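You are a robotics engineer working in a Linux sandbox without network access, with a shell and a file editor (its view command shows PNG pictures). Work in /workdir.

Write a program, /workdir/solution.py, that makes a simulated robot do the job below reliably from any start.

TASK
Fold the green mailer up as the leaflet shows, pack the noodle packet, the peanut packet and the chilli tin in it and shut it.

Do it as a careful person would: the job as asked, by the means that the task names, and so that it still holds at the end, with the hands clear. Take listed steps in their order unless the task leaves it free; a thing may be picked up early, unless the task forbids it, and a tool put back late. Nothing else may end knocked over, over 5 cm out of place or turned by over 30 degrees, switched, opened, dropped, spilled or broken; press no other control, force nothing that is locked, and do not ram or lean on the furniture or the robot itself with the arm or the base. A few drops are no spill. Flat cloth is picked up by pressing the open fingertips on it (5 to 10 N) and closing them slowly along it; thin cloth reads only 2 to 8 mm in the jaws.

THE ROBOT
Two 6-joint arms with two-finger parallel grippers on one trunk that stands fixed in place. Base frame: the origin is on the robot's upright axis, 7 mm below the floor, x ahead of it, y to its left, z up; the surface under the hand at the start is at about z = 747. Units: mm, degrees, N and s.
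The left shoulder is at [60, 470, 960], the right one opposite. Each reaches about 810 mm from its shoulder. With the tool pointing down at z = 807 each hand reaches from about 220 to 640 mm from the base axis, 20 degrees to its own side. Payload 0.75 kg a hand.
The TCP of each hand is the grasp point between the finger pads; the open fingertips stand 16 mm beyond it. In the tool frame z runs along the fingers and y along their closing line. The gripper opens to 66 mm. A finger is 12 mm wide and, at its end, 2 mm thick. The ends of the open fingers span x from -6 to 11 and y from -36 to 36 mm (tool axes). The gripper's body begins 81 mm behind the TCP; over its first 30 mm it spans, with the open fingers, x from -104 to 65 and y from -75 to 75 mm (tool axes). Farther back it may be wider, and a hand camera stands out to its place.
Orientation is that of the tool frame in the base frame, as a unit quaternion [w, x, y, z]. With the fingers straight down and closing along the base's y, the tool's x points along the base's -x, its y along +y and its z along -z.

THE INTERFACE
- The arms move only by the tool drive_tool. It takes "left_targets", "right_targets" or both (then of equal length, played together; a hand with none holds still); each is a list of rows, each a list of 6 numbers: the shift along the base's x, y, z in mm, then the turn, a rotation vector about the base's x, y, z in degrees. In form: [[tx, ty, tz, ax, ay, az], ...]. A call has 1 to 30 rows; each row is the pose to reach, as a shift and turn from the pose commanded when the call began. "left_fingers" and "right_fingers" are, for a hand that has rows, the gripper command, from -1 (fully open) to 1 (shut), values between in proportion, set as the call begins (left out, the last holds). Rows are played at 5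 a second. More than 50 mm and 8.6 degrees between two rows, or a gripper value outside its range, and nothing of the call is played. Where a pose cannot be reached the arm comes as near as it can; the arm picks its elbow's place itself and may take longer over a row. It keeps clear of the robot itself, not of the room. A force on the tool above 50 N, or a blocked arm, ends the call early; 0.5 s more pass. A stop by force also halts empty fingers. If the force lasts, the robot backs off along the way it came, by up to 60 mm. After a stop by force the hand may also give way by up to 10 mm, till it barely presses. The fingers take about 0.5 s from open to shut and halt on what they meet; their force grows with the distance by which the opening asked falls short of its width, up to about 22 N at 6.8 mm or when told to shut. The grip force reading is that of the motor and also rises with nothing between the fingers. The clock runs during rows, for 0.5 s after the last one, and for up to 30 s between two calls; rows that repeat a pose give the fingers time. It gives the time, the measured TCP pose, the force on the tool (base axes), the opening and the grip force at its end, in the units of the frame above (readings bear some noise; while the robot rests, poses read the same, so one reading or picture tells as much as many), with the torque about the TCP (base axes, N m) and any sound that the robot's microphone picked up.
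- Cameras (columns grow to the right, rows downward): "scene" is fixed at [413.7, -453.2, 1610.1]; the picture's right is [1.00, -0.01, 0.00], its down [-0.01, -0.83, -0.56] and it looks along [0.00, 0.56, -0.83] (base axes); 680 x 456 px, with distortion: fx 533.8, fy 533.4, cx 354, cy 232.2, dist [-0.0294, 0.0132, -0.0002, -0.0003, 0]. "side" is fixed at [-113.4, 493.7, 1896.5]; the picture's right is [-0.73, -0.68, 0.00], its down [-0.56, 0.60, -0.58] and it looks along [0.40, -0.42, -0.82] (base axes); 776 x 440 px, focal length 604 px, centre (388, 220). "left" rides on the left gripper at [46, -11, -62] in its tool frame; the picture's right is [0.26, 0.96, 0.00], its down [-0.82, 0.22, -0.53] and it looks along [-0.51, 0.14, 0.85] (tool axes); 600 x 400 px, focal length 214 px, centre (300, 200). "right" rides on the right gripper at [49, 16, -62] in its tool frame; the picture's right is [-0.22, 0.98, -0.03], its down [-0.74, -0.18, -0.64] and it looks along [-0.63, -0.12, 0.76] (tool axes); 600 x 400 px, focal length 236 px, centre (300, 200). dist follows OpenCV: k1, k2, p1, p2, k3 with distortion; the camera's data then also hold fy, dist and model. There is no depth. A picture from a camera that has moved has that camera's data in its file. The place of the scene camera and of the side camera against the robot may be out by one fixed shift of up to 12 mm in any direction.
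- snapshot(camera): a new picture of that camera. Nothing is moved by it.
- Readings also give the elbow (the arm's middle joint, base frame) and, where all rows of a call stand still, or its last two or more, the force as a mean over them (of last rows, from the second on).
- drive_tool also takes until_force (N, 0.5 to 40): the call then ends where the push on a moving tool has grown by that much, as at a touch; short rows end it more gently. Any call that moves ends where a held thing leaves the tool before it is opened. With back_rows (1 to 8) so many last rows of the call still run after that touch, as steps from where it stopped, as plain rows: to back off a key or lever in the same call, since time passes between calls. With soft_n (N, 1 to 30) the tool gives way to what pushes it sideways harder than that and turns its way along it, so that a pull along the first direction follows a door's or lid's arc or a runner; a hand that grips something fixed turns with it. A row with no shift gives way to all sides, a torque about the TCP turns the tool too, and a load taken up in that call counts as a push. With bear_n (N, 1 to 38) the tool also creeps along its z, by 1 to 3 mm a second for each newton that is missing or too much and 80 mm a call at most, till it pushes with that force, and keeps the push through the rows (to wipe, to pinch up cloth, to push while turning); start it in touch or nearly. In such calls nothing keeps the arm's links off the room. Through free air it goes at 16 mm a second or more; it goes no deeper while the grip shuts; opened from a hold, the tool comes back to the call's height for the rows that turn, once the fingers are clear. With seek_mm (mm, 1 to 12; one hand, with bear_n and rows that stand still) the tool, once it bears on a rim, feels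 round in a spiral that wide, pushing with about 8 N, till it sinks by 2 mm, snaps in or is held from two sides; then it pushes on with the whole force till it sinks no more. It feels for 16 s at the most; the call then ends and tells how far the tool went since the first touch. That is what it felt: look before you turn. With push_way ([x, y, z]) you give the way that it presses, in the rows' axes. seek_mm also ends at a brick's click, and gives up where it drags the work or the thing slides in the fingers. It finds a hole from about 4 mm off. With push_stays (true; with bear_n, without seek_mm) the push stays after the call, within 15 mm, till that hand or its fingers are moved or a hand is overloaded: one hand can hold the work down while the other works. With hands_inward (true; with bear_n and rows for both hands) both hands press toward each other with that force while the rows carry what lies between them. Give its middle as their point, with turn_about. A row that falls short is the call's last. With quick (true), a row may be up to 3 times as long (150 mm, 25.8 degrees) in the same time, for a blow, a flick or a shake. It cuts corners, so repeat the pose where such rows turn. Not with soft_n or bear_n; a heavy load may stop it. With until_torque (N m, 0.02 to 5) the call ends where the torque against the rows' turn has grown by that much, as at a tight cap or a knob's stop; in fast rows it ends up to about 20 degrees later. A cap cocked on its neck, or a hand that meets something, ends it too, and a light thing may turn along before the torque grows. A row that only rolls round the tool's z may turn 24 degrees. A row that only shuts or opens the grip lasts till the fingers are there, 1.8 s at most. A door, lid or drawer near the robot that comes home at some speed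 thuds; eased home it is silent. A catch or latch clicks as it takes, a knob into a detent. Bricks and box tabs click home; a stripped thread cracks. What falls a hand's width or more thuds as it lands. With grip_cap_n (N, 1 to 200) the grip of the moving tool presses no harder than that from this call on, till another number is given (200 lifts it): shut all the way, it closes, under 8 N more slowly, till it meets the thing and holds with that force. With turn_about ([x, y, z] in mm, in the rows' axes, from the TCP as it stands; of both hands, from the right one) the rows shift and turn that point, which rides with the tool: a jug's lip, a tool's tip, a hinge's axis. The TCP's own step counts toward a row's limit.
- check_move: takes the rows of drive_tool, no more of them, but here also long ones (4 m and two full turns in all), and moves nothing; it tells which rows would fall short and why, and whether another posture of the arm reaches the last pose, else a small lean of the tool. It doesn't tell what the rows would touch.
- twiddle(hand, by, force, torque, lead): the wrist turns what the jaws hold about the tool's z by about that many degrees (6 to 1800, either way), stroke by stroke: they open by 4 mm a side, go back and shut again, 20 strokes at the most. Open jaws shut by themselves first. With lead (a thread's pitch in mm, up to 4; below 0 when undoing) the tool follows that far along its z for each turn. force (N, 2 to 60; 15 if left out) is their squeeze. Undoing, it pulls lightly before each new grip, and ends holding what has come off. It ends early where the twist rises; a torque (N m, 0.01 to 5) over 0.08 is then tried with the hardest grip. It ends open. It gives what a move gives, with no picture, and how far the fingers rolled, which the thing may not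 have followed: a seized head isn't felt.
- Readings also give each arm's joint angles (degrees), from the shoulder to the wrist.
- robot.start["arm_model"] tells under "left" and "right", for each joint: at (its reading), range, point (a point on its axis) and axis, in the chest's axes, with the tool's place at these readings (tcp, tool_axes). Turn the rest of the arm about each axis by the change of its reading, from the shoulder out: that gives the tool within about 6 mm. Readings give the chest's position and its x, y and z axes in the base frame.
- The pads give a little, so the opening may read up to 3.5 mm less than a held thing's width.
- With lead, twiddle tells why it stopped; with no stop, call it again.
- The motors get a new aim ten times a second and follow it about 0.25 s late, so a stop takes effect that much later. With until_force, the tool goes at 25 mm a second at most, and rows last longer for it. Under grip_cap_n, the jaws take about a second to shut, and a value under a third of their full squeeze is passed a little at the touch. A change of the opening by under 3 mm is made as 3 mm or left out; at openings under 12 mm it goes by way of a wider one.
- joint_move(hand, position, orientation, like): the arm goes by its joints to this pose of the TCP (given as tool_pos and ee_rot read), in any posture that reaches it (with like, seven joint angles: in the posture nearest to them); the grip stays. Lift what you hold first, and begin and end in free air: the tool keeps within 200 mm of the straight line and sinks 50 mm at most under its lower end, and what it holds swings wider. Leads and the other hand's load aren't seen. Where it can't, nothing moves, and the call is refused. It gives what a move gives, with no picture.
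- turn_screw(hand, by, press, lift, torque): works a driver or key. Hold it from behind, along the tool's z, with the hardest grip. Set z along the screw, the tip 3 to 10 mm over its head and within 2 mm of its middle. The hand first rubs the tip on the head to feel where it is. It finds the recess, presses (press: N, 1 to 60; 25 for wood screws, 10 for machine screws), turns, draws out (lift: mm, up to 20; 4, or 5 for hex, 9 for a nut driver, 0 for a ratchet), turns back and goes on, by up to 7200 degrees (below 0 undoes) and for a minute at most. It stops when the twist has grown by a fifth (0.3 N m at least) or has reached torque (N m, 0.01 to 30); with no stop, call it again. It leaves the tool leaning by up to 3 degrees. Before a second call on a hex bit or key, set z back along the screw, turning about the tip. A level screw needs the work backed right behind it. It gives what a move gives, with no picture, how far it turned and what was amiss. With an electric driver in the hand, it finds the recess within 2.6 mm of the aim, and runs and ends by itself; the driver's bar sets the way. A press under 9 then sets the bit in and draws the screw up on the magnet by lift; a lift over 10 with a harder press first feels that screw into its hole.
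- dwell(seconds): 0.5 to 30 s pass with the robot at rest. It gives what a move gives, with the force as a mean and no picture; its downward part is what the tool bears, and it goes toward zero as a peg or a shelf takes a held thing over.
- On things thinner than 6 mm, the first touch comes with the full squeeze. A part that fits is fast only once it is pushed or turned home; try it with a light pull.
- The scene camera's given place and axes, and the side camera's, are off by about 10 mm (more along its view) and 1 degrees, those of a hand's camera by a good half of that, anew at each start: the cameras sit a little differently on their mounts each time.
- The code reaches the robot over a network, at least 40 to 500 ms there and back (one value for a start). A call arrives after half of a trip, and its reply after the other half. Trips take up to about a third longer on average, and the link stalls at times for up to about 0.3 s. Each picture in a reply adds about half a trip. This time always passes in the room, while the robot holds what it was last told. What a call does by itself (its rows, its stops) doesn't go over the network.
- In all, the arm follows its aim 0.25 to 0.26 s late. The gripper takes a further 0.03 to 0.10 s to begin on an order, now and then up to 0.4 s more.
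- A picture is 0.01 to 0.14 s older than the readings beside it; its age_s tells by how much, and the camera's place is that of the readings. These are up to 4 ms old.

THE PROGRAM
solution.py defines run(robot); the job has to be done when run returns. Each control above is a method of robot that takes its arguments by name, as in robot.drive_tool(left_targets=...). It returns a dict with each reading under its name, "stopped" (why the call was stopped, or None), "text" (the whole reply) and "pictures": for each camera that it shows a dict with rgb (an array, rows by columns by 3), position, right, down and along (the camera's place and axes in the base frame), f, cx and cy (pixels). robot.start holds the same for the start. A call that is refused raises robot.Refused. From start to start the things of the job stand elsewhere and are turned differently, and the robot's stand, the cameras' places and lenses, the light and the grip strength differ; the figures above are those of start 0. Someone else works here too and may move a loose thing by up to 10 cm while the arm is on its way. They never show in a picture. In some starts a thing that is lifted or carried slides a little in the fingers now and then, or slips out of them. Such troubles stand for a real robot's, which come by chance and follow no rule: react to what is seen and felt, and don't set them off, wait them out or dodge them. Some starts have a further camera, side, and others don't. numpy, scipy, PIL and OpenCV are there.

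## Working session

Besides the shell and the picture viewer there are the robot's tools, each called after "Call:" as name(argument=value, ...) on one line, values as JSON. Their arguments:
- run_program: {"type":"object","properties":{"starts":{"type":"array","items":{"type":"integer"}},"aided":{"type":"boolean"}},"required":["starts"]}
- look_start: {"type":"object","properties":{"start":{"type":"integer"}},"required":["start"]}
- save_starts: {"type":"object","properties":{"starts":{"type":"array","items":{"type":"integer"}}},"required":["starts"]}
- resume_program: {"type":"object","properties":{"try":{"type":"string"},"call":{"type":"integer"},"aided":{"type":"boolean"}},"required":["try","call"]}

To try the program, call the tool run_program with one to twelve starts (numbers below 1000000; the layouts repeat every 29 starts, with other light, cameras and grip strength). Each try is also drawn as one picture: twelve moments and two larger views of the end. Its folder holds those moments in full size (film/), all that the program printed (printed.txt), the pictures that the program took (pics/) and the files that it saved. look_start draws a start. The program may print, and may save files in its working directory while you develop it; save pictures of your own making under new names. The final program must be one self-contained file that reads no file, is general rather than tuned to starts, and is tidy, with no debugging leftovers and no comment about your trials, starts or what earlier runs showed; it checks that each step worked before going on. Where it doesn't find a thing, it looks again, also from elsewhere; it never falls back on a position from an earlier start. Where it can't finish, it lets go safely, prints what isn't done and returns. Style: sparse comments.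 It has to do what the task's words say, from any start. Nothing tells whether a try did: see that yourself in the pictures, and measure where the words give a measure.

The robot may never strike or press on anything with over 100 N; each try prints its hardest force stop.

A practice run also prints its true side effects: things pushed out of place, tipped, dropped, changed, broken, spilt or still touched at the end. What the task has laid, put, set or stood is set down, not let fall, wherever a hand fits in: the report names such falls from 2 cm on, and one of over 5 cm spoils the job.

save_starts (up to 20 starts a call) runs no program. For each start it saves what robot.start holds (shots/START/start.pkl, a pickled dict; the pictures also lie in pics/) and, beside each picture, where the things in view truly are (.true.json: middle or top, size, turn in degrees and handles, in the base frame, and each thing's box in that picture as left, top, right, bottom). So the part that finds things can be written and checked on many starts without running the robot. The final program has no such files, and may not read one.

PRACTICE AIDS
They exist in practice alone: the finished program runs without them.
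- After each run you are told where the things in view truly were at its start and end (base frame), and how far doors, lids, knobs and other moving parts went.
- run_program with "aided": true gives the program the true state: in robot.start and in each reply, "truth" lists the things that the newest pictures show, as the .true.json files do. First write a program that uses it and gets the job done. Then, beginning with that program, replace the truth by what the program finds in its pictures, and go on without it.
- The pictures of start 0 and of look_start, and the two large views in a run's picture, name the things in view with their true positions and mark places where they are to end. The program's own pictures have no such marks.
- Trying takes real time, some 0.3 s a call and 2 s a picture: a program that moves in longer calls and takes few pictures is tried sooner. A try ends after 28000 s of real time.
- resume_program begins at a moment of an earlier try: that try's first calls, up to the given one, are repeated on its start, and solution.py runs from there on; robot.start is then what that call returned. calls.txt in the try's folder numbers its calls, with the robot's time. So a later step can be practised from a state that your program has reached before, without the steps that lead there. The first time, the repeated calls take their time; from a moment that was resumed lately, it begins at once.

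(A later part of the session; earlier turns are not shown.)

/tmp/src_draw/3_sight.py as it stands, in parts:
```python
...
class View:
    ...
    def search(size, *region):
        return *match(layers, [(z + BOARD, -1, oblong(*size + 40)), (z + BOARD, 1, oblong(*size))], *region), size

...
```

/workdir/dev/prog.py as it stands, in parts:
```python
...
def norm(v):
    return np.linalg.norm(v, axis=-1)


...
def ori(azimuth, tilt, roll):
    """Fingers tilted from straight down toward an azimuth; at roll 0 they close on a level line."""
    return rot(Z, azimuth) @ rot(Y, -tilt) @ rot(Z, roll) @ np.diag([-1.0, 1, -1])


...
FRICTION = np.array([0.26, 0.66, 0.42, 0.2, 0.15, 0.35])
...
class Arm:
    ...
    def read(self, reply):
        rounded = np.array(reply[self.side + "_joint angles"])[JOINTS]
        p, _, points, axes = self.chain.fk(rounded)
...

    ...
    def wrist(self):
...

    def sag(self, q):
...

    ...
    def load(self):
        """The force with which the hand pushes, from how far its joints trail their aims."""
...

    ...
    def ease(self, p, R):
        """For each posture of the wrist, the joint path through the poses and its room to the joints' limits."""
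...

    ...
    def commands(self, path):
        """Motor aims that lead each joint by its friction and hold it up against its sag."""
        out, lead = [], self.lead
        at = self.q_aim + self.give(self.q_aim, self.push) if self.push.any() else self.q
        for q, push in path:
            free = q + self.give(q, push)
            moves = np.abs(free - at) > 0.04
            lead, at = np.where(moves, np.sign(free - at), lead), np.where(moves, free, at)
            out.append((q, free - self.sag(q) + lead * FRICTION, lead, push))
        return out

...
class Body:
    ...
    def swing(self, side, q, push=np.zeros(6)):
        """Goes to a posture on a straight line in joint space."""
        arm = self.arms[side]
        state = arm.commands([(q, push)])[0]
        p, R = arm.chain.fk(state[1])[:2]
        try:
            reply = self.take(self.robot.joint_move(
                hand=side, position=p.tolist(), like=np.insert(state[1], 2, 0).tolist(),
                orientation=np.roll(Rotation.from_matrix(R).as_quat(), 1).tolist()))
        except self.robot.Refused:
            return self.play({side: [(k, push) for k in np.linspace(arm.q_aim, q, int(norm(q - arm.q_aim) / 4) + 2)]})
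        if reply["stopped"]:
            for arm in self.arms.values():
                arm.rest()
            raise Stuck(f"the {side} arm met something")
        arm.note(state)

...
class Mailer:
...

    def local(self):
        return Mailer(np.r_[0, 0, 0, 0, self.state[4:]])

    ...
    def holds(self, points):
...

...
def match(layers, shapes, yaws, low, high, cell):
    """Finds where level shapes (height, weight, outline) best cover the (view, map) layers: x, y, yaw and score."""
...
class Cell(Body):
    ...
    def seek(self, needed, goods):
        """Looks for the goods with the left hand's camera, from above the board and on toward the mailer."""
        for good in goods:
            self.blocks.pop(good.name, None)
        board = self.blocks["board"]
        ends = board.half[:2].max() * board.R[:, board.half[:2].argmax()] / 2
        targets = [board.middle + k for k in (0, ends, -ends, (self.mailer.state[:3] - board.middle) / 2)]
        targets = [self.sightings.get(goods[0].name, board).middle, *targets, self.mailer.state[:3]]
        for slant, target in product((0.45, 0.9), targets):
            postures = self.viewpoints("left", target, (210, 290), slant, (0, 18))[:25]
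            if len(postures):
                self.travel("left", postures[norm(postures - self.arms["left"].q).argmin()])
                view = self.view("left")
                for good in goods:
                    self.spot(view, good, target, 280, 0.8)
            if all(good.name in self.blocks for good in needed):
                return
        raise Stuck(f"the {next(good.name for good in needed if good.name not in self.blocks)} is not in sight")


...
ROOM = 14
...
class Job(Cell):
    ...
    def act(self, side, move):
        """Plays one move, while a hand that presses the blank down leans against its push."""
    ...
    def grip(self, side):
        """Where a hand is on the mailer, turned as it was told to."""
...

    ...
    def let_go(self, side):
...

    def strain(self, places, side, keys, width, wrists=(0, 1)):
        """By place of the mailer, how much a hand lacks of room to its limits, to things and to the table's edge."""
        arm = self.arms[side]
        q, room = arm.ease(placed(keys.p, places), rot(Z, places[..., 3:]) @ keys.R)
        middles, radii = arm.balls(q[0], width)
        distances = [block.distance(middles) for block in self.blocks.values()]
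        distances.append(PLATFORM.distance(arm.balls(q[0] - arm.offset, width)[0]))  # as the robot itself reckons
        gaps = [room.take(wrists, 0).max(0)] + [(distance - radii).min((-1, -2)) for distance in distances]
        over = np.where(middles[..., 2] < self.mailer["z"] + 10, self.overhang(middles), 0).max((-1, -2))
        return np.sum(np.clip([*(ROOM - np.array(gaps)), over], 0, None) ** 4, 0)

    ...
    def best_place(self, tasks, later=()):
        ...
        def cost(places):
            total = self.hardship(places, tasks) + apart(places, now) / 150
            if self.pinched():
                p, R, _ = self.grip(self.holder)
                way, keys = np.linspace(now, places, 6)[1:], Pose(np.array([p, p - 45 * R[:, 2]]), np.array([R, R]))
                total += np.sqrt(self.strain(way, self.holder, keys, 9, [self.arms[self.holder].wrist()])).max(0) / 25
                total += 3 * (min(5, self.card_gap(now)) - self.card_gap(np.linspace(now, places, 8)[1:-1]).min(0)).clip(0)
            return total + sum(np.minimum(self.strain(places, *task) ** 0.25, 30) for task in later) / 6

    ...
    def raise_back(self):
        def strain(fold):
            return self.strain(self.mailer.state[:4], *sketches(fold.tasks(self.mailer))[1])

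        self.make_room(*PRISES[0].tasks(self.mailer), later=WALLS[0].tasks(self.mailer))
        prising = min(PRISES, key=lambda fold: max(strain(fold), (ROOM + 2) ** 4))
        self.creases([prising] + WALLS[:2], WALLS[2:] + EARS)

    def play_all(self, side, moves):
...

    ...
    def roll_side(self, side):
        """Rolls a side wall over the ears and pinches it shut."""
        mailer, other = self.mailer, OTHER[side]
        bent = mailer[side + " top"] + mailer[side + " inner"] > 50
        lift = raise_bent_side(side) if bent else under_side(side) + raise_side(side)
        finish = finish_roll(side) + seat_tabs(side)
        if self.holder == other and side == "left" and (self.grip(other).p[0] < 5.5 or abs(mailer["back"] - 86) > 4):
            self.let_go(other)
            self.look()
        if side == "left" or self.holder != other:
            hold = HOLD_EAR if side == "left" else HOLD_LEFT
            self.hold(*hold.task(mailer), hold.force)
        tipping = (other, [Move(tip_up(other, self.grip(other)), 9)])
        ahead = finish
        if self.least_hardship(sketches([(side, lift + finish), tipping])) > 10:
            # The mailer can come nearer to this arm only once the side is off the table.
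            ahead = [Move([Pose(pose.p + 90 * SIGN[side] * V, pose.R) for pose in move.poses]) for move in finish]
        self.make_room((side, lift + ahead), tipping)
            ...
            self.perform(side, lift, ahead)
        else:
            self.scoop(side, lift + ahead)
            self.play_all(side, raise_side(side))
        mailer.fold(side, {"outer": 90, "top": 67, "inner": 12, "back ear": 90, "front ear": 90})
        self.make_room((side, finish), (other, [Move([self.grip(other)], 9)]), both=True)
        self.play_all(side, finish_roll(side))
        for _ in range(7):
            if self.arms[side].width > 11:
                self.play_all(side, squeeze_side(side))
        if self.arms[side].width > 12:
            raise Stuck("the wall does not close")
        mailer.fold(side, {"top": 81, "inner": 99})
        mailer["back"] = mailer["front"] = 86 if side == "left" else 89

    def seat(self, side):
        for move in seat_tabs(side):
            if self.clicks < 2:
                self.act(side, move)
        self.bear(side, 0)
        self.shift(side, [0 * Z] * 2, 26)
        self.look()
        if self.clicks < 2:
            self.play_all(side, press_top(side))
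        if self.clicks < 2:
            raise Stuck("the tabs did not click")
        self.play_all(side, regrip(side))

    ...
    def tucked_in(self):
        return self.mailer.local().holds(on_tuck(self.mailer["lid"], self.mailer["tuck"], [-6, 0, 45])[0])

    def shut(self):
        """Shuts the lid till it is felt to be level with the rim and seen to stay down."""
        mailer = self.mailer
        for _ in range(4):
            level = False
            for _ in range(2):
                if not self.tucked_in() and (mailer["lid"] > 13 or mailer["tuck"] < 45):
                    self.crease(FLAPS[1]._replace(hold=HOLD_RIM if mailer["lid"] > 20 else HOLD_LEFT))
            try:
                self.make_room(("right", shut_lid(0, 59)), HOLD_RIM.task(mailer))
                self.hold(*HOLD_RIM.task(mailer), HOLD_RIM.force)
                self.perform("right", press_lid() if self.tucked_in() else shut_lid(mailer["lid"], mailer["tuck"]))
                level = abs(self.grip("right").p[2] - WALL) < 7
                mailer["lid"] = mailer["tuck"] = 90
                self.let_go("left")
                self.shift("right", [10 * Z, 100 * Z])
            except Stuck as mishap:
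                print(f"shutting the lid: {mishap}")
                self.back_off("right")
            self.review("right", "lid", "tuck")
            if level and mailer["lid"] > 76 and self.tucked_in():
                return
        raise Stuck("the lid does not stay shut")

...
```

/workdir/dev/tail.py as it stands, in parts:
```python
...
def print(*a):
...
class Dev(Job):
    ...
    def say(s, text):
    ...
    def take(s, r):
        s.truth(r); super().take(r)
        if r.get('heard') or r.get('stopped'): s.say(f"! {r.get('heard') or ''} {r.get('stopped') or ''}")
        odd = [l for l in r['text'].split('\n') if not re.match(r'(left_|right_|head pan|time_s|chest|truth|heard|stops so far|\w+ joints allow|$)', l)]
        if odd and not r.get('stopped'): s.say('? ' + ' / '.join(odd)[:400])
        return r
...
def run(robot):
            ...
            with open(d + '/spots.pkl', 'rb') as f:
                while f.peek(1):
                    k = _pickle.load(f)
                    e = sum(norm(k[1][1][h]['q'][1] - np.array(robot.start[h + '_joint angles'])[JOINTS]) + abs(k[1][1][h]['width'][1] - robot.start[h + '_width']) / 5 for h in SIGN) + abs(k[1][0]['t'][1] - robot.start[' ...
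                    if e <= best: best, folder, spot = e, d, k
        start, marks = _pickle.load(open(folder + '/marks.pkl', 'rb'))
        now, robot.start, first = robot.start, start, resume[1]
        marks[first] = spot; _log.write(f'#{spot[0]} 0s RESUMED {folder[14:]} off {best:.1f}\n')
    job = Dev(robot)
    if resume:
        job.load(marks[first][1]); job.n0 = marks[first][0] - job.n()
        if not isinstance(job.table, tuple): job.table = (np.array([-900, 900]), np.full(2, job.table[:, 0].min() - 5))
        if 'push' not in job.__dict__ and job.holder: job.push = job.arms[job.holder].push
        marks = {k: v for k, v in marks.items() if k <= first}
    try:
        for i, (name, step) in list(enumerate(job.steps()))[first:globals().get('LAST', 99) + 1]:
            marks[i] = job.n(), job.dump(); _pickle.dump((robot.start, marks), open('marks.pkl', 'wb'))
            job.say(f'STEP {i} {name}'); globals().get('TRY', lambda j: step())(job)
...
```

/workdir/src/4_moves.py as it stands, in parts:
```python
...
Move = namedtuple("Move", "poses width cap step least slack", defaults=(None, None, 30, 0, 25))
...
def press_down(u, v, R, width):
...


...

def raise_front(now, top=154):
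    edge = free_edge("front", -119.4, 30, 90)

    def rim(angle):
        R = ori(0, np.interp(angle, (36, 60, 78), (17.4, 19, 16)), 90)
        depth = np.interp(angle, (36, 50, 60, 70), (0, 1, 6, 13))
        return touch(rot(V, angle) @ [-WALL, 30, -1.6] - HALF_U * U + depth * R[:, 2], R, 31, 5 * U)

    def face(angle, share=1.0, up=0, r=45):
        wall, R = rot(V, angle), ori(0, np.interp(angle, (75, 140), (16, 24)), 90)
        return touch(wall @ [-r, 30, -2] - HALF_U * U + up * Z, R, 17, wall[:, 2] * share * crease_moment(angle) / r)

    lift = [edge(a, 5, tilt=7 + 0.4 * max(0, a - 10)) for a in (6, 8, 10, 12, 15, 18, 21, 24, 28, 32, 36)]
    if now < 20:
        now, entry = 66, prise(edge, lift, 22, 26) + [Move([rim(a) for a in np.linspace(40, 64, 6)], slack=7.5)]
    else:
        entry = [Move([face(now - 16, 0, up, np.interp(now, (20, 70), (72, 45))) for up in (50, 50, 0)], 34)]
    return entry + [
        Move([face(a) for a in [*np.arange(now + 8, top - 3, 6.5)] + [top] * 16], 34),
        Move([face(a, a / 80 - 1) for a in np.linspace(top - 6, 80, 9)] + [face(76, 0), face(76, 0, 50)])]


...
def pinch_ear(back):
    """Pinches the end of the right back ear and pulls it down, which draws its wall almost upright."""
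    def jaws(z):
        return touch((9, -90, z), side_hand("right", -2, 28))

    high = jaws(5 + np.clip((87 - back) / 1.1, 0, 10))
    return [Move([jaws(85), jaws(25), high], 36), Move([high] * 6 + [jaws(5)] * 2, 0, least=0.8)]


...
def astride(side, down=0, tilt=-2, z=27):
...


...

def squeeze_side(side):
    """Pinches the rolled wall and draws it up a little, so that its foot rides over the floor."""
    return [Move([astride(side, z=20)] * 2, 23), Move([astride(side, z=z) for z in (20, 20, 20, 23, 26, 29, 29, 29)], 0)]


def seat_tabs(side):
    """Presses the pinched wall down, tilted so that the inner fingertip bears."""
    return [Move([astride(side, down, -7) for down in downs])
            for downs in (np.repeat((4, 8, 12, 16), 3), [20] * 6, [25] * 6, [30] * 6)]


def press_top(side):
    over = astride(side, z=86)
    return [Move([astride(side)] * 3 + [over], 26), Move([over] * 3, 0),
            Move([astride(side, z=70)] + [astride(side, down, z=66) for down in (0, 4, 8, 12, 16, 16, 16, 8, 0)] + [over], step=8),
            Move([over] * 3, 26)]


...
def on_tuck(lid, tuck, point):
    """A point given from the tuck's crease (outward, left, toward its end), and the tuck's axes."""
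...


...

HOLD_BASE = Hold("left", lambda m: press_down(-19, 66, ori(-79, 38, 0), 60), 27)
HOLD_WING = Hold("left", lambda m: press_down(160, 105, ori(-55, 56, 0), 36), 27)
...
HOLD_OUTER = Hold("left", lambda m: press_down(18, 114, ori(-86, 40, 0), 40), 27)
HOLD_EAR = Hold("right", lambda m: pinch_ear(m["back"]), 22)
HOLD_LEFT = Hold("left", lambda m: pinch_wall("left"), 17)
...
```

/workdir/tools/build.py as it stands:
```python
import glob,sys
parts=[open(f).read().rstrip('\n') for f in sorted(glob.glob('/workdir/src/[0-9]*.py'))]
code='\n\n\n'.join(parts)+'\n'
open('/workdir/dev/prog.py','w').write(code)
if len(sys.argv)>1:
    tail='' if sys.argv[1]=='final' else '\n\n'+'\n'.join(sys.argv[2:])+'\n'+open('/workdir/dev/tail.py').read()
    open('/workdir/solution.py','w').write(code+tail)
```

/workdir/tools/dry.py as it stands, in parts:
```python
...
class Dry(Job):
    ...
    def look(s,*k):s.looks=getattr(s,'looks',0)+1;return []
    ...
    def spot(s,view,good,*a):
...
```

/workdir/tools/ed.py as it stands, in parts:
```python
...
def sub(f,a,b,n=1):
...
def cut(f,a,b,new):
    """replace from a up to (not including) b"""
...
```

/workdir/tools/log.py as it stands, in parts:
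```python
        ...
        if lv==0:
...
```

View /workdir/view/a.png

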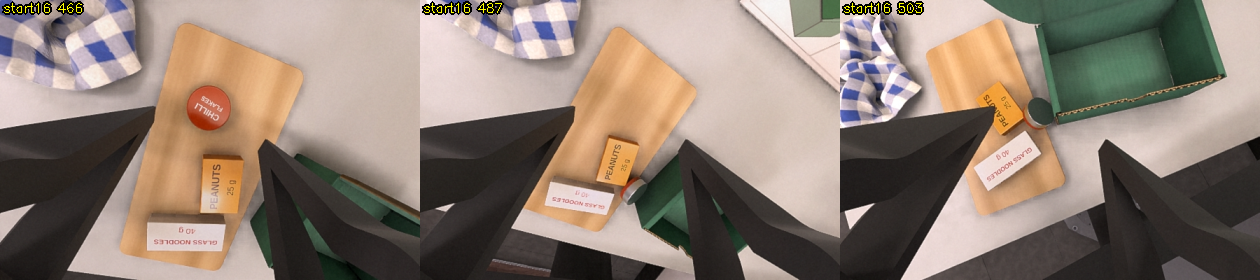

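```bash
cd /workdir && for r in 140_start10 140_start11 154_start22 154_start4; do echo $r; grep -B9 -m1 "PRINT packing" runs/$r/log.txt | grep -vE "look|spot|PRINT" | cut -c1-150| sed 's/the commanded pose is now the measured one//'; done; ls runs/154_start22; python3 tools/log.py 157_start20 499 600 1 | cut -c1-140
```

```text
140_start10
#378 615s   go1 l(67,263,96) e(0,1,0) L(2,-1,-1) w66
#380 617s   l(58,266,37) e(0,-1,2) L(1,0,-2) w57
#381 618s   l(59,266,16) e(0,-1,2) L(2,-1,-4) w57
#382 621s   l(57,268,13) e(-1,1,-1) L(0,0,-1) w44
#383 623s !  stopped in row 6 (left hand): the held thing left the tool;  peanut=454,206,753,-49,0
#384 625s   l(58,267,90) e(0,0,2) L(4,-2,-5) w0
140_start11
#369 605s   go1 l(207,321,97) e(0,0,2) L(6,-1,-4) w66
#371 607s   l(223,323,39) e(0,-1,3) L(6,-1,-5) w61 chilli=641,177,761,-154,0
#372 608s   l(227,322,27) e(4,-2,13) L(-3,1,-2) w61 chilli=644,176,768,-153,17
#373 610s   l(227,323,21) e(4,-1,8) L(-1,0,-2) w31 chilli=637,190,761,-154,0
154_start22
#580 975s   go2 l(-168,129,96) e(-1,0,0) L(-1,1,1) w66
#582 977s   l(-165,142,37) e(0,1,1) L(0,0,-1) w66 chilli=329,153,747,146,0
#583 979s   l(-165,141,14) e(0,0,0) L(3,-1,-6) w66
#584 981s   l(-166,142,13) e(-1,1,-1) L(-2,1,4) w37
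#585 983s   l(-164,142,88) e(1,1,-0) L(1,-1,-2) w10 chilli=330,156,747,146,0
154_start4
#575 877s ? head pan, tilt: [-22.9, 52.3]
#575 877s   l(-121,145,36) e(-1,0,0) L(-2,1,-0) w56
#576 878s ? head pan, tilt: [-22.9, 52.3]
#576 878s   l(-121,145,14) e(-1,0,1) L(-1,1,-1) w56
#577 880s ? head pan, tilt: [-22.9, 52.3]
#577 880s   l(-121,145,14) e(-1,1,-0) L(1,-1,1) w41
#578 883s !  stopped in row 5 (left hand): the held thing left the tool; 
#579 883s ? head pan, tilt: [-22.9, 52.3]
#579 883s   l(-122,144,86) e(-2,0,-2) L(4,-1,-3) w6
calls.txt
film
film.png
log.txt
marks.pkl
pics
printed.txt
solution.py
spots.pkl
views.pkl
157_start20 499 look (380,-46,737,-7) Rwing:98/96
499 STEP 8 shutting the lid
500 l(1,91,41) e(0,0,0) L(3,-3,-1) w9 M=373,-50,737,-7,0
515 r(26,2,145) e(-2,2,5) L(2,3,-7) w58 lid=9 tuck=111
516 r(23,1,143) e(2,1,1) L(-1,-1,0) w41 tuck=119
517 r(-30,2,82) e(-1,2,3) L(1,0,-2) w41 lid=65 tuck=116
518 r(-38,1,76) e(1,1,4) L(-2,-3,1) w43 lid=80 tuck=98
519 r(-39,0,62) e(0,0,-2) L(-3,-5,-7) w43 lid=91 tuck=88
522 r(-38,-2,160) e(1,-2,-2) L(-2,-3,4) w43 M=372,-52,737,-7,0
526 look (380,-48,737,-6) d(-1,-2,0,0) lid:79/91 tuck:84/88
526 CREASE tuck
535 PLACE (394,-48,737,6)
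546 ! refused
548 ! refused
549 !  stopped in row 10 (right hand): the arm was blocked (hand on something outside); the commanded pose is now the measured one
550 !  stopped (right hand): the arm was blocked (hand on something outside); the commanded pose is now the measured one
551 ? the right wrist leant on something, up to 4 N / hardest press of base, trunk or arm so far: 51 N
551 ! refused
552 !  stopped in row 5 (right hand): the arm was blocked (hand on something outside); the commanded pose is now the measured one
552 PRINT folding the tuck: stopped in row 5 (right hand): the arm was blocked (hand on something outside); the commanded pose is now the me
553 !  stopped in row 3 (right hand): the arm was blocked; the commanded pose is now the measured one
554 ? hardest press of base, trunk or arm so far: 59 N M=372,-54,737,-7,0
555 ? hardest press of base, trunk or arm so far: 59 N
558 look (379,-50,737,-7) tuck:86/88
559 ? hardest press of base, trunk or arm so far: 59 N
560 ? hardest press of base, trunk or arm so far: 59 N
561 ? hardest press of base, trunk or arm so far: 59 N
562 ? hardest press of base, trunk or arm so far: 59 N
563 ? hardest press of base, trunk or arm so far: 59 N
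564 ? hardest press of base, trunk or arm so far: 59 N M=371,-56,737,-7,0
565 ? hardest press of base, trunk or arm so far: 59 N
568 look (379,-52,737,-6) d(0,-2,0,0) lid:82/91 tuck:85/88
569 ? hardest press of base, trunk or arm so far: 59 N
570 ? hardest press of base, trunk or arm so far: 59 N
571 ? hardest press of base, trunk or arm so far: 59 N
572 ? hardest press of base, trunk or arm so far: 59 N
572 PRINT marks 0:0 1:54 2:147 3:184 4:278 5:311 6:363 7:440 8:499 9:568 sim 968 real 1847
```

```bash
cd /workdir && cat > tools/picks.py <<'E'
import sys,glob,re
for r in sys.argv[1:]:
  for d in sorted(glob.glob(f'/workdir/runs/{r}'+('' if '_' in r else '_*'))):
    L=open(d+'/log.txt').read()
    if 'STEP 6' not in L:continue
    L=L.split('STEP 6')[1].split('STEP 7')[0].split('\n');o=[];H=[];sp=''
    for l in L:
        m=re.search(r'spot (\w)\w+ \(.*?\) \S+ err\((.*?)\)',l)
        if m:sp=m[1]+'('+m[2]+')'
        m=re.match(r'#\d+ \d+s +l\((.*?)\) e\((.*?)\).* w(\d+)',l)
        if m:
            H.append((int(m[1].split(',')[2]),int(m[3]),m[2]))
            if len(H)>2 and H[-3][0]<30 and H[-2][0]<30 and H[-1][0]>70 and H[-3][1]>H[-2][1]+5:o.append(f'{sp} {H[-3][1]}>{H[-2][1]}>{H[-1][1]} z{H[-2][0]}')
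    print(d.split('/')[-1].replace('_start',':'),' | '.join(o))
E
python3 tools/picks.py 142 154 157; python3 - <<'E'
import json,glob
for s in (16,2,12,18,20,22):
    t=json.load(open(f'/workdir/shots/{s}/pics/000_scene.true.json'));t=t if isinstance(t,list) else t.get('things',t)
    print(s,[(k['name'],k.get('size')) for k in t if 'tin' in k['name'] or 'packet' in k['name']])
E
```

```text
142:14 c(0,0,-0,43) 61>44>44 z16 | p(1,0,-0,-2) 58>40>40 z15 | n(2,1,-0,-1) 56>39>39 z13
142:17 c(-4,-1,-0,-7) 66>51>51 z14 | p(-1,1,-0,1) 58>41>41 z14 | n(-3,2,-0,0) 56>40>40 z14
142:19 c(2,0,1,-78) 61>44>44 z15 | p(3,-3,-0,0) 57>43>43 z14 | n(3,2,1,-1) 56>41>41 z15
142:6 c(-3,0,1,15) 61>43>43 z15 | p(-2,2,1,0) 60>45>45 z16 | n(-1,0,1,0) 58>44>44 z14
142:9 c(-2,1,1,76) 61>45>45 z13 | p(-1,1,1,-2) 60>47>47 z14 | n(-1,-1,-0,0) 61>45>45 z13
154:21 c(1,0,1,-75) 61>47>47 z13 | p(2,0,2,-4) 60>47>47 z15 | n(0,2,-0,1) 56>39>39 z14
154:22 c(4,-1,1,33) 66>37>10 z13 | c(3,-2,1,34) 61>48>48 z14 | p(4,-1,1,-2) 58>42>42 z14 | n(6,0,1,-1) 61>45>45 z15
154:23 c(-1,0,2,57) 62>45>45 z18
154:24 c(6,-3,-0,-51) 62>44>44 z16 | p(6,0,-0,2) 57>42>42 z13 | n(5,1,-0,-1) 58>43>43 z13
154:4 c(0,-3,-0,17) 66>49>49 z15 | p(0,-1,-0,1) 57>42>42 z15 | n(1,2,-0,1) 56>41>6 z14 | n(0,1,-0,2) 56>41>41 z15
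154:5 c(3,-1,1,34) 61>45>45 z16 | p(3,1,2,-1) 58>44>44 z14 | n(2,2,1,-1) 56>39>39 z14
154:6 c(-2,0,1,15) 62>44>44 z14 | p(-2,1,1,0) 60>45>45 z14 | n(-2,0,1,0) 58>44>44 z14
157:12 c(-1,0,-0,78) 61>46>46 z14 | p(-2,-1,-0,1) 57>41>41 z13 | n(-1,-2,-1,0) 56>40>40 z15
157:16 c(0,2,1,-69) 62>44>43 z14
157:18 c(1,0,-0,20) 66>47>47 z15 | p(2,0,1,1) 60>46>46 z13 | n(-1,0,-0,0) 56>42>42 z14
157:2 c(-1,-1,1,-11) 66>49>49 z12 | p(1,1,1,-1) 60>40>40 z14 | n(-1,0,-0,0) 61>44>44 z13
157:20 c(-6,3,1,-24) 61>46>45 z13 | p(-4,1,1,1) 60>45>45 z15 | n(-5,0,1,0) 56>40>40 z16
157:26 c(4,2,2,-81) 61>46>46 z12 | p(5,0,2,2) 60>47>47 z14 | n(5,0,1,0) 58>42>42 z14
157:27 c(4,0,2,74) 66>50>50 z12 | p(3,-1,1,2) 58>41>41 z13 | n(5,3,1,-1) 56>39>39 z15
157:28 c(-1,0,1,31) 61>49>49 z15 | p(-1,-1,2,-1) 58>48>48 z17 | n(-2,0,1,1) 61>44>44 z15
16 [('noodle packet', [93.0, 41.0, 17.0]), ('peanut packet', [68.0, 45.0, 17.0]), ('chilli tin', [45.0, 45.0, 17.0])]
2 [('noodle packet', [102.0, 45.0, 19.0]), ('peanut packet', [61.0, 41.0, 16.0]), ('chilli tin', [50.0, 50.0, 17.0])]
12 [('noodle packet', [94.0, 41.0, 19.0]), ('peanut packet', [63.0, 42.0, 17.0]), ('chilli tin', [46.0, 46.0, 17.0])]
18 [('noodle packet', [95.0, 42.0, 18.0]), ('peanut packet', [69.0, 46.0, 16.0]), ('chilli tin', [48.0, 48.0, 18.0])]
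20 [('noodle packet', [94.0, 41.0, 17.0]), ('peanut packet', [68.0, 46.0, 17.0]), ('chilli tin', [46.0, 46.0, 16.0])]
22 [('noodle packet', [104.0, 45.0, 17.0]), ('peanut packet', [63.0, 42.0, 18.0]), ('chilli tin', [48.0, 48.0, 18.0])]
```

```bash
cd /workdir && python3 - <<'E'
import sys;sys.path.insert(0,'tools')
from ed import *
sub(A,"out.append((q, free - self.sag(q) + lead * FRICTION, lead, push))","out.append((q, (free - self.sag(q) + lead * FRICTION).clip(self.chain.low + 0.3, self.chain.high - 0.3), lead, push))")
sub(J,"def strain(self, places, side, keys, width, wrists=(0, 1)):","def strain(self, places, side, keys, width):")
sub(J,"""        arm = self.arms[side]
        q, room = arm.ease(placed""","""        arm = self.arms[side]
        wrists = [arm.wrist()] if norm(keys.p - self.grip(side).p).min() < 20 else [0, 1]
        q, room = arm.ease(placed""")
sub(J,"self.strain(way, self.holder, keys, 9, [self.arms[self.holder].wrist()])","self.strain(way, self.holder, keys, 9)")
sub(M,"press_down(-19, 66, ori(-79, 38, 0), 60)","press_down(-19, 70, ori(-77, 50, 0), 60)")
sub(J,"(ROOM + 2) ** 4","(ROOM - 4) ** 4")
cut(M,"def squeeze_side(side):","def press_top(side):",'''def squeeze_side(side):
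    """Pinches the rolled wall with a rocking motion that lifts its foot over the floor."""
    return [Move([astride(side, 0, -7, 20)] * 2, 23), Move([astride(side, 0, tilt, 20) for tilt in (-7, -7, -7, -5, -3, 0, 0, 0)], 0)]


def seat_tabs(side, grip=None, down=10):
    """Rocks the pinching fingers out and in again, so that the inner one draws the tabs down."""
    return [Move([astride(side, down, tilt, 20) for tilt in tilts], 0, cap)
            for tilts, cap in (((0, 0, 0, 4, 8, 8), grip), ((8, 8, 4, 0, -4, -7, -7, -7), None))]


''')
sub(J,'''        for move in seat_tabs(side):
            if self.clicks < 2:
                self.act(side, move)
''','''        for grip, down in ((None, 10), (None, 16), (14, 18), (14, 20), (10, 20), (10, 22), (8, 22), (8, 22)):
            if self.clicks < 2:
                self.play_all(side, seat_tabs(side, grip, down))
''')
sub(J,"if self.arms[side].width > 11:","if self.arms[side].width > 10:")
sub(O,'''    def local(self):''','''    def rise(self):
        """The back wall's angle, with the part of it that pictures tend to give to the lid."""
        return self["back"] + 0.6 * max(0, self["lid"])

    def local(self):''')
sub(M,'pinch_ear(m["back"])','pinch_ear(m.rise())')
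sub(M,"(87 - back) / 1.1","(85 - back) / 1.1")
sub(J,'''        if self.holder == other and side == "left" and (self.grip(other).p[0] < 5.5 or abs(mailer["back"] - 86) > 4):
            self.let_go(other)
            self.look()
''','''        if side == "left" and (self.holder != other or self.grip(other).p[0] < 5.5 or abs(mailer.rise() - 85.5) > 4):
            if self.holder == other:
                self.let_go(other)
            mailer["back"] = 81
            self.look()
''')
sub(J,'''        return self.mailer.local().holds(on_tuck(self.mailer["lid"], self.mailer["tuck"], [-6, 0, 45])[0])''','''        lid, tuck = self.mailer["lid"], self.mailer["tuck"]
        return lid > 72 or self.mailer.local().holds(on_tuck(lid, tuck, [-6, 0, 45])[0])''')
sub(J,'''if level and mailer["lid"] > 76 and self.tucked_in():''','''if level and mailer["lid"] > 72:''')
sub(C,"for slant, target in product((0.45, 0.9), targets):","for (slant, least), target in product(((0.45, 0.8), (0.9, 0.6), (0.45, 0.36)), targets):")
sub(C,"self.spot(view, good, target, 280, 0.8)","self.spot(view, good, target, 280, least if good in needed and good.name not in self.blocks else 0.8)")
sub(M,"def raise_front(now, top=154):","def raise_front(now, top=156):")
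sub(M,"+ [top] * 16], 34)","+ [top] * 24], 34)")
E
sed -n '/^def squeeze_side/,/^def regrip/p' src/4_moves.py | head -16; cat tools/ed.py; python3 tools/build.py; cat tools/dry.py | head -50
```

```text
def squeeze_side(side):
    """Pinches the rolled wall and draws it up a little, so that its foot rides over the floor."""
    return [Move([astride(side, z=20)] * 2, 23), Move([astride(side, z=z) for z in (20, 20, 20, 23, 26, 29, 29, 29)], 0)]


def seat_tabs(side):
    """Presses the pinched wall down, tilted so that the inner fingertip bears."""
    return [Move([astride(side, down, -7) for down in downs])
            for downs in (np.repeat((4, 8, 12, 16), 3), [20] * 6, [25] * 6, [30] * 6)]


def press_top(side):
    over = astride(side, z=86)
    return [Move([astride(side)] * 3 + [over], 26), Move([over] * 3, 0),
            Move([astride(side, z=70)] + [astride(side, down, z=66) for down in (0, 4, 8, 12, 16, 16, 16, 8, 0)] + [over], step=8),
            Move([over] * 3, 26)]
F=dict(A='src/1_arms.py',O='src/2_model.py',S='src/3_sight.py',M='src/4_moves.py',C='src/5_cell.py',J='src/6_job.py',T='dev/tail.py')
def sub(f,a,b,n=1):
    f='/workdir/'+F.get(f,f);s=open(f).read();assert s.count(a)>=1,(f,a);assert n!=1 or s.count(a)==1,('many',a);open(f,'w').write(s.replace(a,b))
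def cut(f,a,b,new):
    """replace from a up to (not including) b"""
    f='/workdir/'+F.get(f,f);s=open(f).read();i=s.index(a);k=s.index(b,i+1) if b else len(s);open(f,'w').write(s[:i]+new+s[k:])
"""kinematic dry run of the whole job on saved starts"""
import os;os.environ['OMP_NUM_THREADS']=os.environ['OPENBLAS_NUM_THREADS']='1'
import sys,pickle,time,traceback;sys.path[:0]=['/workdir/tools','/workdir/dev']
import prog
from prog import *
np.set_printoptions(precision=0,suppress=True,linewidth=200)
class Mock:
    class Refused(Exception):pass
    def __init__(s,st):s.start=st
def why(s,tasks,lim=9):
    o=[]
    for i,(h,mv) in enumerate(tasks):
        a=s.arms[h];q,room=a.ease(*s.mailer.to_base(key_poses(mv))[:2]);q=q[room.argmax()];m,r=a.balls(q,mv[0].width)
        if room.max()<lim:
            L=np.minimum(q-a.chain.low,a.chain.high-q).min(0);o.append(f"{i}:{'j%d'%L.argmin() if L.min()<=room.max()+6 else 'far'}{room.max():.0f}")
        for k,b in s.blocks.items():
            g=(b.distance(m)-r).min()
            if g<lim:o.append(f'{i}:{k[:4]}{g:.0f}')
    for k in('leaflet','board'):
        g=s.blocks[k].distance(s.mailer.cloud()).min()
        if g<lim:o.append(f'card:{k[:4]}{g:.0f}')
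    return ' '.join(o)
class Dry(Job):
    t=0;hops=0
    def swing(s,side,q,push=np.zeros(6)):
        a=s.arms[side];s.t+=1.2+np.abs(q-a.q).max()/100;s.hops+=1;a.q=q;a.rest()
    def play(s,paths,widths=None,cap=None):
        s.t+=len(s.rows(paths))*.2+.8;s.clicks+=2
        for h,p in paths.items():
            a=s.arms[h];a.note(a.commands(p)[-1]);a.q=a.q_aim
        for h,w in (widths or {}).items():s.arms[h].width=58 if cap and cap<5 else 42 if cap==5 else max(w,9*(h=='right' or s.mailer.from_base(s.arms[h].pose()).p[2]<60))
    def look(s,*k):s.looks=getattr(s,'looks',0)+1;return []
    def calibrate(s):
        s.first_sight(list(s.first.values()));s.park('left');s.park('right')
        s.seek(GOODS,GOODS);s.survey()
    def nudge(s,place):
        b=s.mailer.state[:4].copy();r=super().nudge(place);m=s.mailer.state
        s.k+=1 if r else .1;m[:4]+=s.rng.normal(size=4)*[1,1,0,.4]*(1.5+.08*apart(m[:4],b))*r;return r
    def carry(s,place,h):s.k+=10*len(h);super().carry(place,h)
    def make_room(s,*t,**k):
        b=s.mailer.state[:4].copy();s.k=0;super().make_room(*t,**k);m=s.mailer.state;w=why(s,t,5)
        s.out.append((f"{s.k:g}>{m[0]:.0f},{m[1]:.0f},{m[3]:.0f}" if (b!=m[:4]).any() or s.k else '-')+(f'({w})' if w else ''))
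    def view(s,name):return None
    def spot(s,view,good,*a):
        t=s.tr[{'c':'tin','p':'peanut','n':'noodle'}[good.name[0]]];s.blocks[good.name]=Block(np.r_[t['centre'][:2],s.mailer['z']+BOARD+THICK/2-1.6],rot(Z,t['yaw']*(good is not TIN)),np.r_[t['size'][:2],THICK]/2)
    def best_grasp(s,good,b):
        g=super().best_grasp(good,b);a=s.arms['left'];q,room=a.ease(np.array([g.p,g.p+75*Z]),np.array([g.R]*2));gap=s.gauge('left')(q[0],2*b.half[1]+14)[1].min((0,1))[1:]
        s.out.append(f"[{good.name[0]} l{np.degrees(np.arcsin(BERTHS[good.name].R[2,0])-np.arcsin(g.R[2,0])):.0f} t{np.degrees(g.R[2,1]):.0f}"+(f" r{room.max():.0f}" if room.max()<6 else '')+(f" {(['arm','card']+list(s.blocks))[gap.argmin()][:4]}{gap.min():.0f}" if gap.min()<2 else '')+']');return g
def one(n):
    j=Dry(Mock(pickle.load(open(f'/workdir/shots/{n}/start.pkl','rb'))));j.tr=pickle.load(open('/workdir/shots/goods.pkl','rb'))[n][3];j.out=[];t0=time.time();prog.print=lambda *a:j.out.append('<'+str(a[0])[:70]+'>')Traceback (most recent call last):
  File "<stdin>", line 3, in <module>
NameError: name 'A' is not defined
```

```bash
cd /workdir && echo "A,O,S,M,C,J,T='AOSMCJT'" >> tools/ed.py && python3 - <<'E'
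import sys;sys.path.insert(0,'tools')
from ed import *
sub(A,"out.append((q, free - self.sag(q) + lead * FRICTION, lead, push))","out.append((q, (free - self.sag(q) + lead * FRICTION).clip(self.chain.low + 0.3, self.chain.high - 0.3), lead, push))")
sub(J,"def strain(self, places, side, keys, width, wrists=(0, 1)):","def strain(self, places, side, keys, width):")
sub(J,"""        arm = self.arms[side]
        q, room = arm.ease(placed""","""        arm = self.arms[side]
        wrists = [arm.wrist()] if norm(keys.p - self.grip(side).p).min() < 20 else [0, 1]
        q, room = arm.ease(placed""")
sub(J,"self.strain(way, self.holder, keys, 9, [self.arms[self.holder].wrist()])","self.strain(way, self.holder, keys, 9)")
sub(M,"press_down(-19, 66, ori(-79, 38, 0), 60)","press_down(-19, 70, ori(-77, 50, 0), 60)")
sub(J,"(ROOM + 2) ** 4","(ROOM - 4) ** 4")
cut(M,"def squeeze_side(side):","def press_top(side):",'''def squeeze_side(side):
    """Pinches the rolled wall with a rocking motion that lifts its foot over the floor."""
    return [Move([astride(side, 0, -7, 20)] * 2, 23), Move([astride(side, 0, tilt, 20) for tilt in (-7, -7, -7, -5, -3, 0, 0, 0)], 0)]


def seat_tabs(side, grip=None, down=10):
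    """Rocks the pinching fingers out and in again, so that the inner one draws the tabs down."""
    return [Move([astride(side, down, tilt, 20) for tilt in tilts], 0, cap)
            for tilts, cap in (((0, 0, 0, 4, 8, 8), grip), ((8, 8, 4, 0, -4, -7, -7, -7), None))]


''')
sub(J,'''        for move in seat_tabs(side):
            if self.clicks < 2:
                self.act(side, move)
''','''        for grip, down in ((None, 10), (None, 16), (14, 18), (14, 20), (10, 20), (10, 22), (8, 22), (8, 22)):
            if self.clicks < 2:
                self.play_all(side, seat_tabs(side, grip, down))
''')
sub(J,"if self.arms[side].width > 11:","if self.arms[side].width > 10:")
sub(O,'''    def local(self):''','''    def rise(self):
        """The back wall's angle, with the part of it that pictures tend to give to the lid."""
        return self["back"] + 0.6 * max(0, self["lid"])

    def local(self):''')
sub(M,'pinch_ear(m["back"])','pinch_ear(m.rise())')
sub(M,"(87 - back) / 1.1","(85 - back) / 1.1")
sub(J,'''        if self.holder == other and side == "left" and (self.grip(other).p[0] < 5.5 or abs(mailer["back"] - 86) > 4):
            self.let_go(other)
            self.look()
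''','''        if side == "left" and (self.holder != other or self.grip(other).p[0] < 5.5 or abs(mailer.rise() - 85.5) > 4):
            if self.holder == other:
                self.let_go(other)
            mailer["back"] = 81
            self.look()
''')
sub(J,'''        return self.mailer.local().holds(on_tuck(self.mailer["lid"], self.mailer["tuck"], [-6, 0, 45])[0])''','''        lid, tuck = self.mailer["lid"], self.mailer["tuck"]
        return lid > 72 or self.mailer.local().holds(on_tuck(lid, tuck, [-6, 0, 45])[0])''')
sub(J,'''if level and mailer["lid"] > 76 and self.tucked_in():''','''if level and mailer["lid"] > 72:''')
sub(C,"for slant, target in product((0.45, 0.9), targets):","for (slant, least), target in product(((0.45, 0.8), (0.9, 0.6), (0.45, 0.36)), targets):")
sub(C,"self.spot(view, good, target, 280, 0.8)","self.spot(view, good, target, 280, least if good in needed and good.name not in self.blocks else 0.8)")
sub(M,"def raise_front(now, top=154):","def raise_front(now, top=156):")
sub(M,"+ [top] * 16], 34)","+ [top] * 24], 34)")
E
python3 tools/build.py; python3 tools/dry.py 4 5 8 13 16 18 21 22 23 28 0 25 | cut -c1-420
```

```text
4 / 2>228,-255,10 10>298,-232,-7 10>303,-234,-4 / 10>378,-238,5 / 10>362,-268,12(0:j13) 10>406,-240,10 10>308,-292,19 10>372,-247,8 / 10>316,-227,2 20>346,-131,-31 / 10>368,-128,-16 / 10>353,-127,-25(0:j11 3:mast4) / 10>386,-131,-23 10>381,-117,-3 / / | 763s 105h cpu56
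5 / 2>352,-228,15 / 10>386,-232,13 / 10>369,-255,11 10>375,-235,-0 10>379,-256,34 10>396,-229,15 / 10>319,-221,1 20>321,-132,-6 / 10>334,-126,-17 10>358,-120,-13 / 10>372,-107,-33 / 10>372,-106,-4 / / | 740s 109h cpu45
8 / 2.1>395,-268,12(1:j1-7) 1>392,-260,10 2>385,-257,4(1:j15 card:boar5) 10>391,-266,4 / 10>458,-253,16(1:j10 card:boar4) / 10>405,-261,14 -(0:j1-1 0:nood-3) 10>396,-258,8(0:j13) 10>435,-257,40 10>409,-261,14 / 10>509,-84,-15(0:j1-6 card:boar4) 20>538,2,-14 / 10>532,-20,-23 / 10>540,44,-4 / 10>540,52,14 10>558,42,-19 / 10>454,-175,-5(1:j11) / | 833s 137h cpu86
13 / 2.1>331,-211,1 1.1>330,-185,-2 10>361,-201,-1 / 10>427,-189,9 / 10>405,-233,15 10>406,-210,10 10>403,-221,20 10>406,-214,19 / 10>389,-178,20 20>395,-79,11 / 10>393,-78,3 / 10>376,-88,-16 / 10>369,-81,-7 / / | 777s 130h cpu82
16 / 10>310,-225,-6 / 10>387,-217,11 / 10>327,-246,15 10>397,-221,6 10>311,-240,18 10>345,-240,1 / 10>319,-216,1 20>343,-124,-13 / 10>359,-123,-13 / 10>363,-88,-18 / 10>384,-88,-4 / / | 762s 120h cpu59
18 / 10>269,-168,-13 10>301,-183,-4 / 10>381,-187,-3 / 10>310,-174,14 10>324,-198,14 10>403,-202,9 10>392,-219,15 / 10>357,-196,0 20>331,-127,-11 / 10>335,-125,-17 10>353,-127,-14 / 10>379,-65,-24 / 10>366,-60,-9 / / | 823s 130h cpu62
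21 / 2>373,-193,13 1>371,-195,11 10>366,-207,2 / 10>431,-194,14 / 10>404,-212,9 10>422,-220,17 10>412,-209,12 10>401,-218,37 10>409,-201,18 / 10>368,-197,4 20>369,-106,-5 / / 10>391,-72,-25 / 10>370,-66,-7 / / | 789s 121h cpu53
22 / 1.1>254,-159,-27(1:j10 card:boar2) 0.1>254,-159,-27(card:boar2) 10>301,-192,-5 / 10>384,-193,3 / 10>347,-210,24 10>437,-184,21 10>360,-210,25 10>378,-213,11 / 10>344,-191,-17 20>336,-127,-17 / 10>363,-126,-14 / 10>384,-65,-25 / 10>362,-57,-9 / / | 739s 107h cpu65
23 / 2.1>332,-220,6 0.1>332,-220,6 10>340,-212,-1 / 10>406,-197,8 / 10>360,-238,18 10>402,-201,7 10>404,-221,20 10>397,-207,15 / 10>365,-184,-16 20>360,-116,-17 / 10>368,-114,-14 / 10>388,-73,-41 / 10>370,-59,-8 / / | 786s 129h cpu62
28 / 2.1>369,-199,-2(1:j13) 0.1>369,-199,-2 10>390,-199,-3 / 10>459,-202,11 / 10>417,-203,8 10>425,-223,17 10>426,-201,15 / 10>424,-167,11 20>405,-97,-5 / / 10>419,-61,-18 / 10>411,-71,-2 / 10>407,-99,-10 / | 775s 121h cpu57
0 / / 10>391,-103,-4 / 10>391,-112,-3 / 10>389,-99,-8 / / 10>376,-59,-15 / 10>371,-53,-9 / / | 675s 107h cpu33
25 / 2>292,-109,-7 10>380,-148,-1 / / / 10>337,-110,-5 / 10>340,-109,-13 10>355,-104,-14 / 10>366,-61,-9 / / / | 683s 103h cpu31
```

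```bash
cd /workdir && python3 - <<'E'
import sys;sys.path.insert(0,'tools')
from ed import *
sub(T,"    job = Dev(robot)\n","    if not resume and globals().get('NOSIDE') and round(robot.start['left_tool_pos'][0] * 10) % 2:\n        robot.start['pictures'].pop('side', None); print('no side camera')\n    job = Dev(robot)\n")
sub(T,"if odd and not r.get('stopped'): s.say('? ' + ' / '.join(odd)[:400])","if odd and not r.get('stopped') and odd != s.__dict__.get('odd'): s.odd = odd; s.say('? ' + ' / '.join(odd)[:400])")
E
python3 tools/build.py dev "NOSIDE=1"
```

```text
(no output)
```

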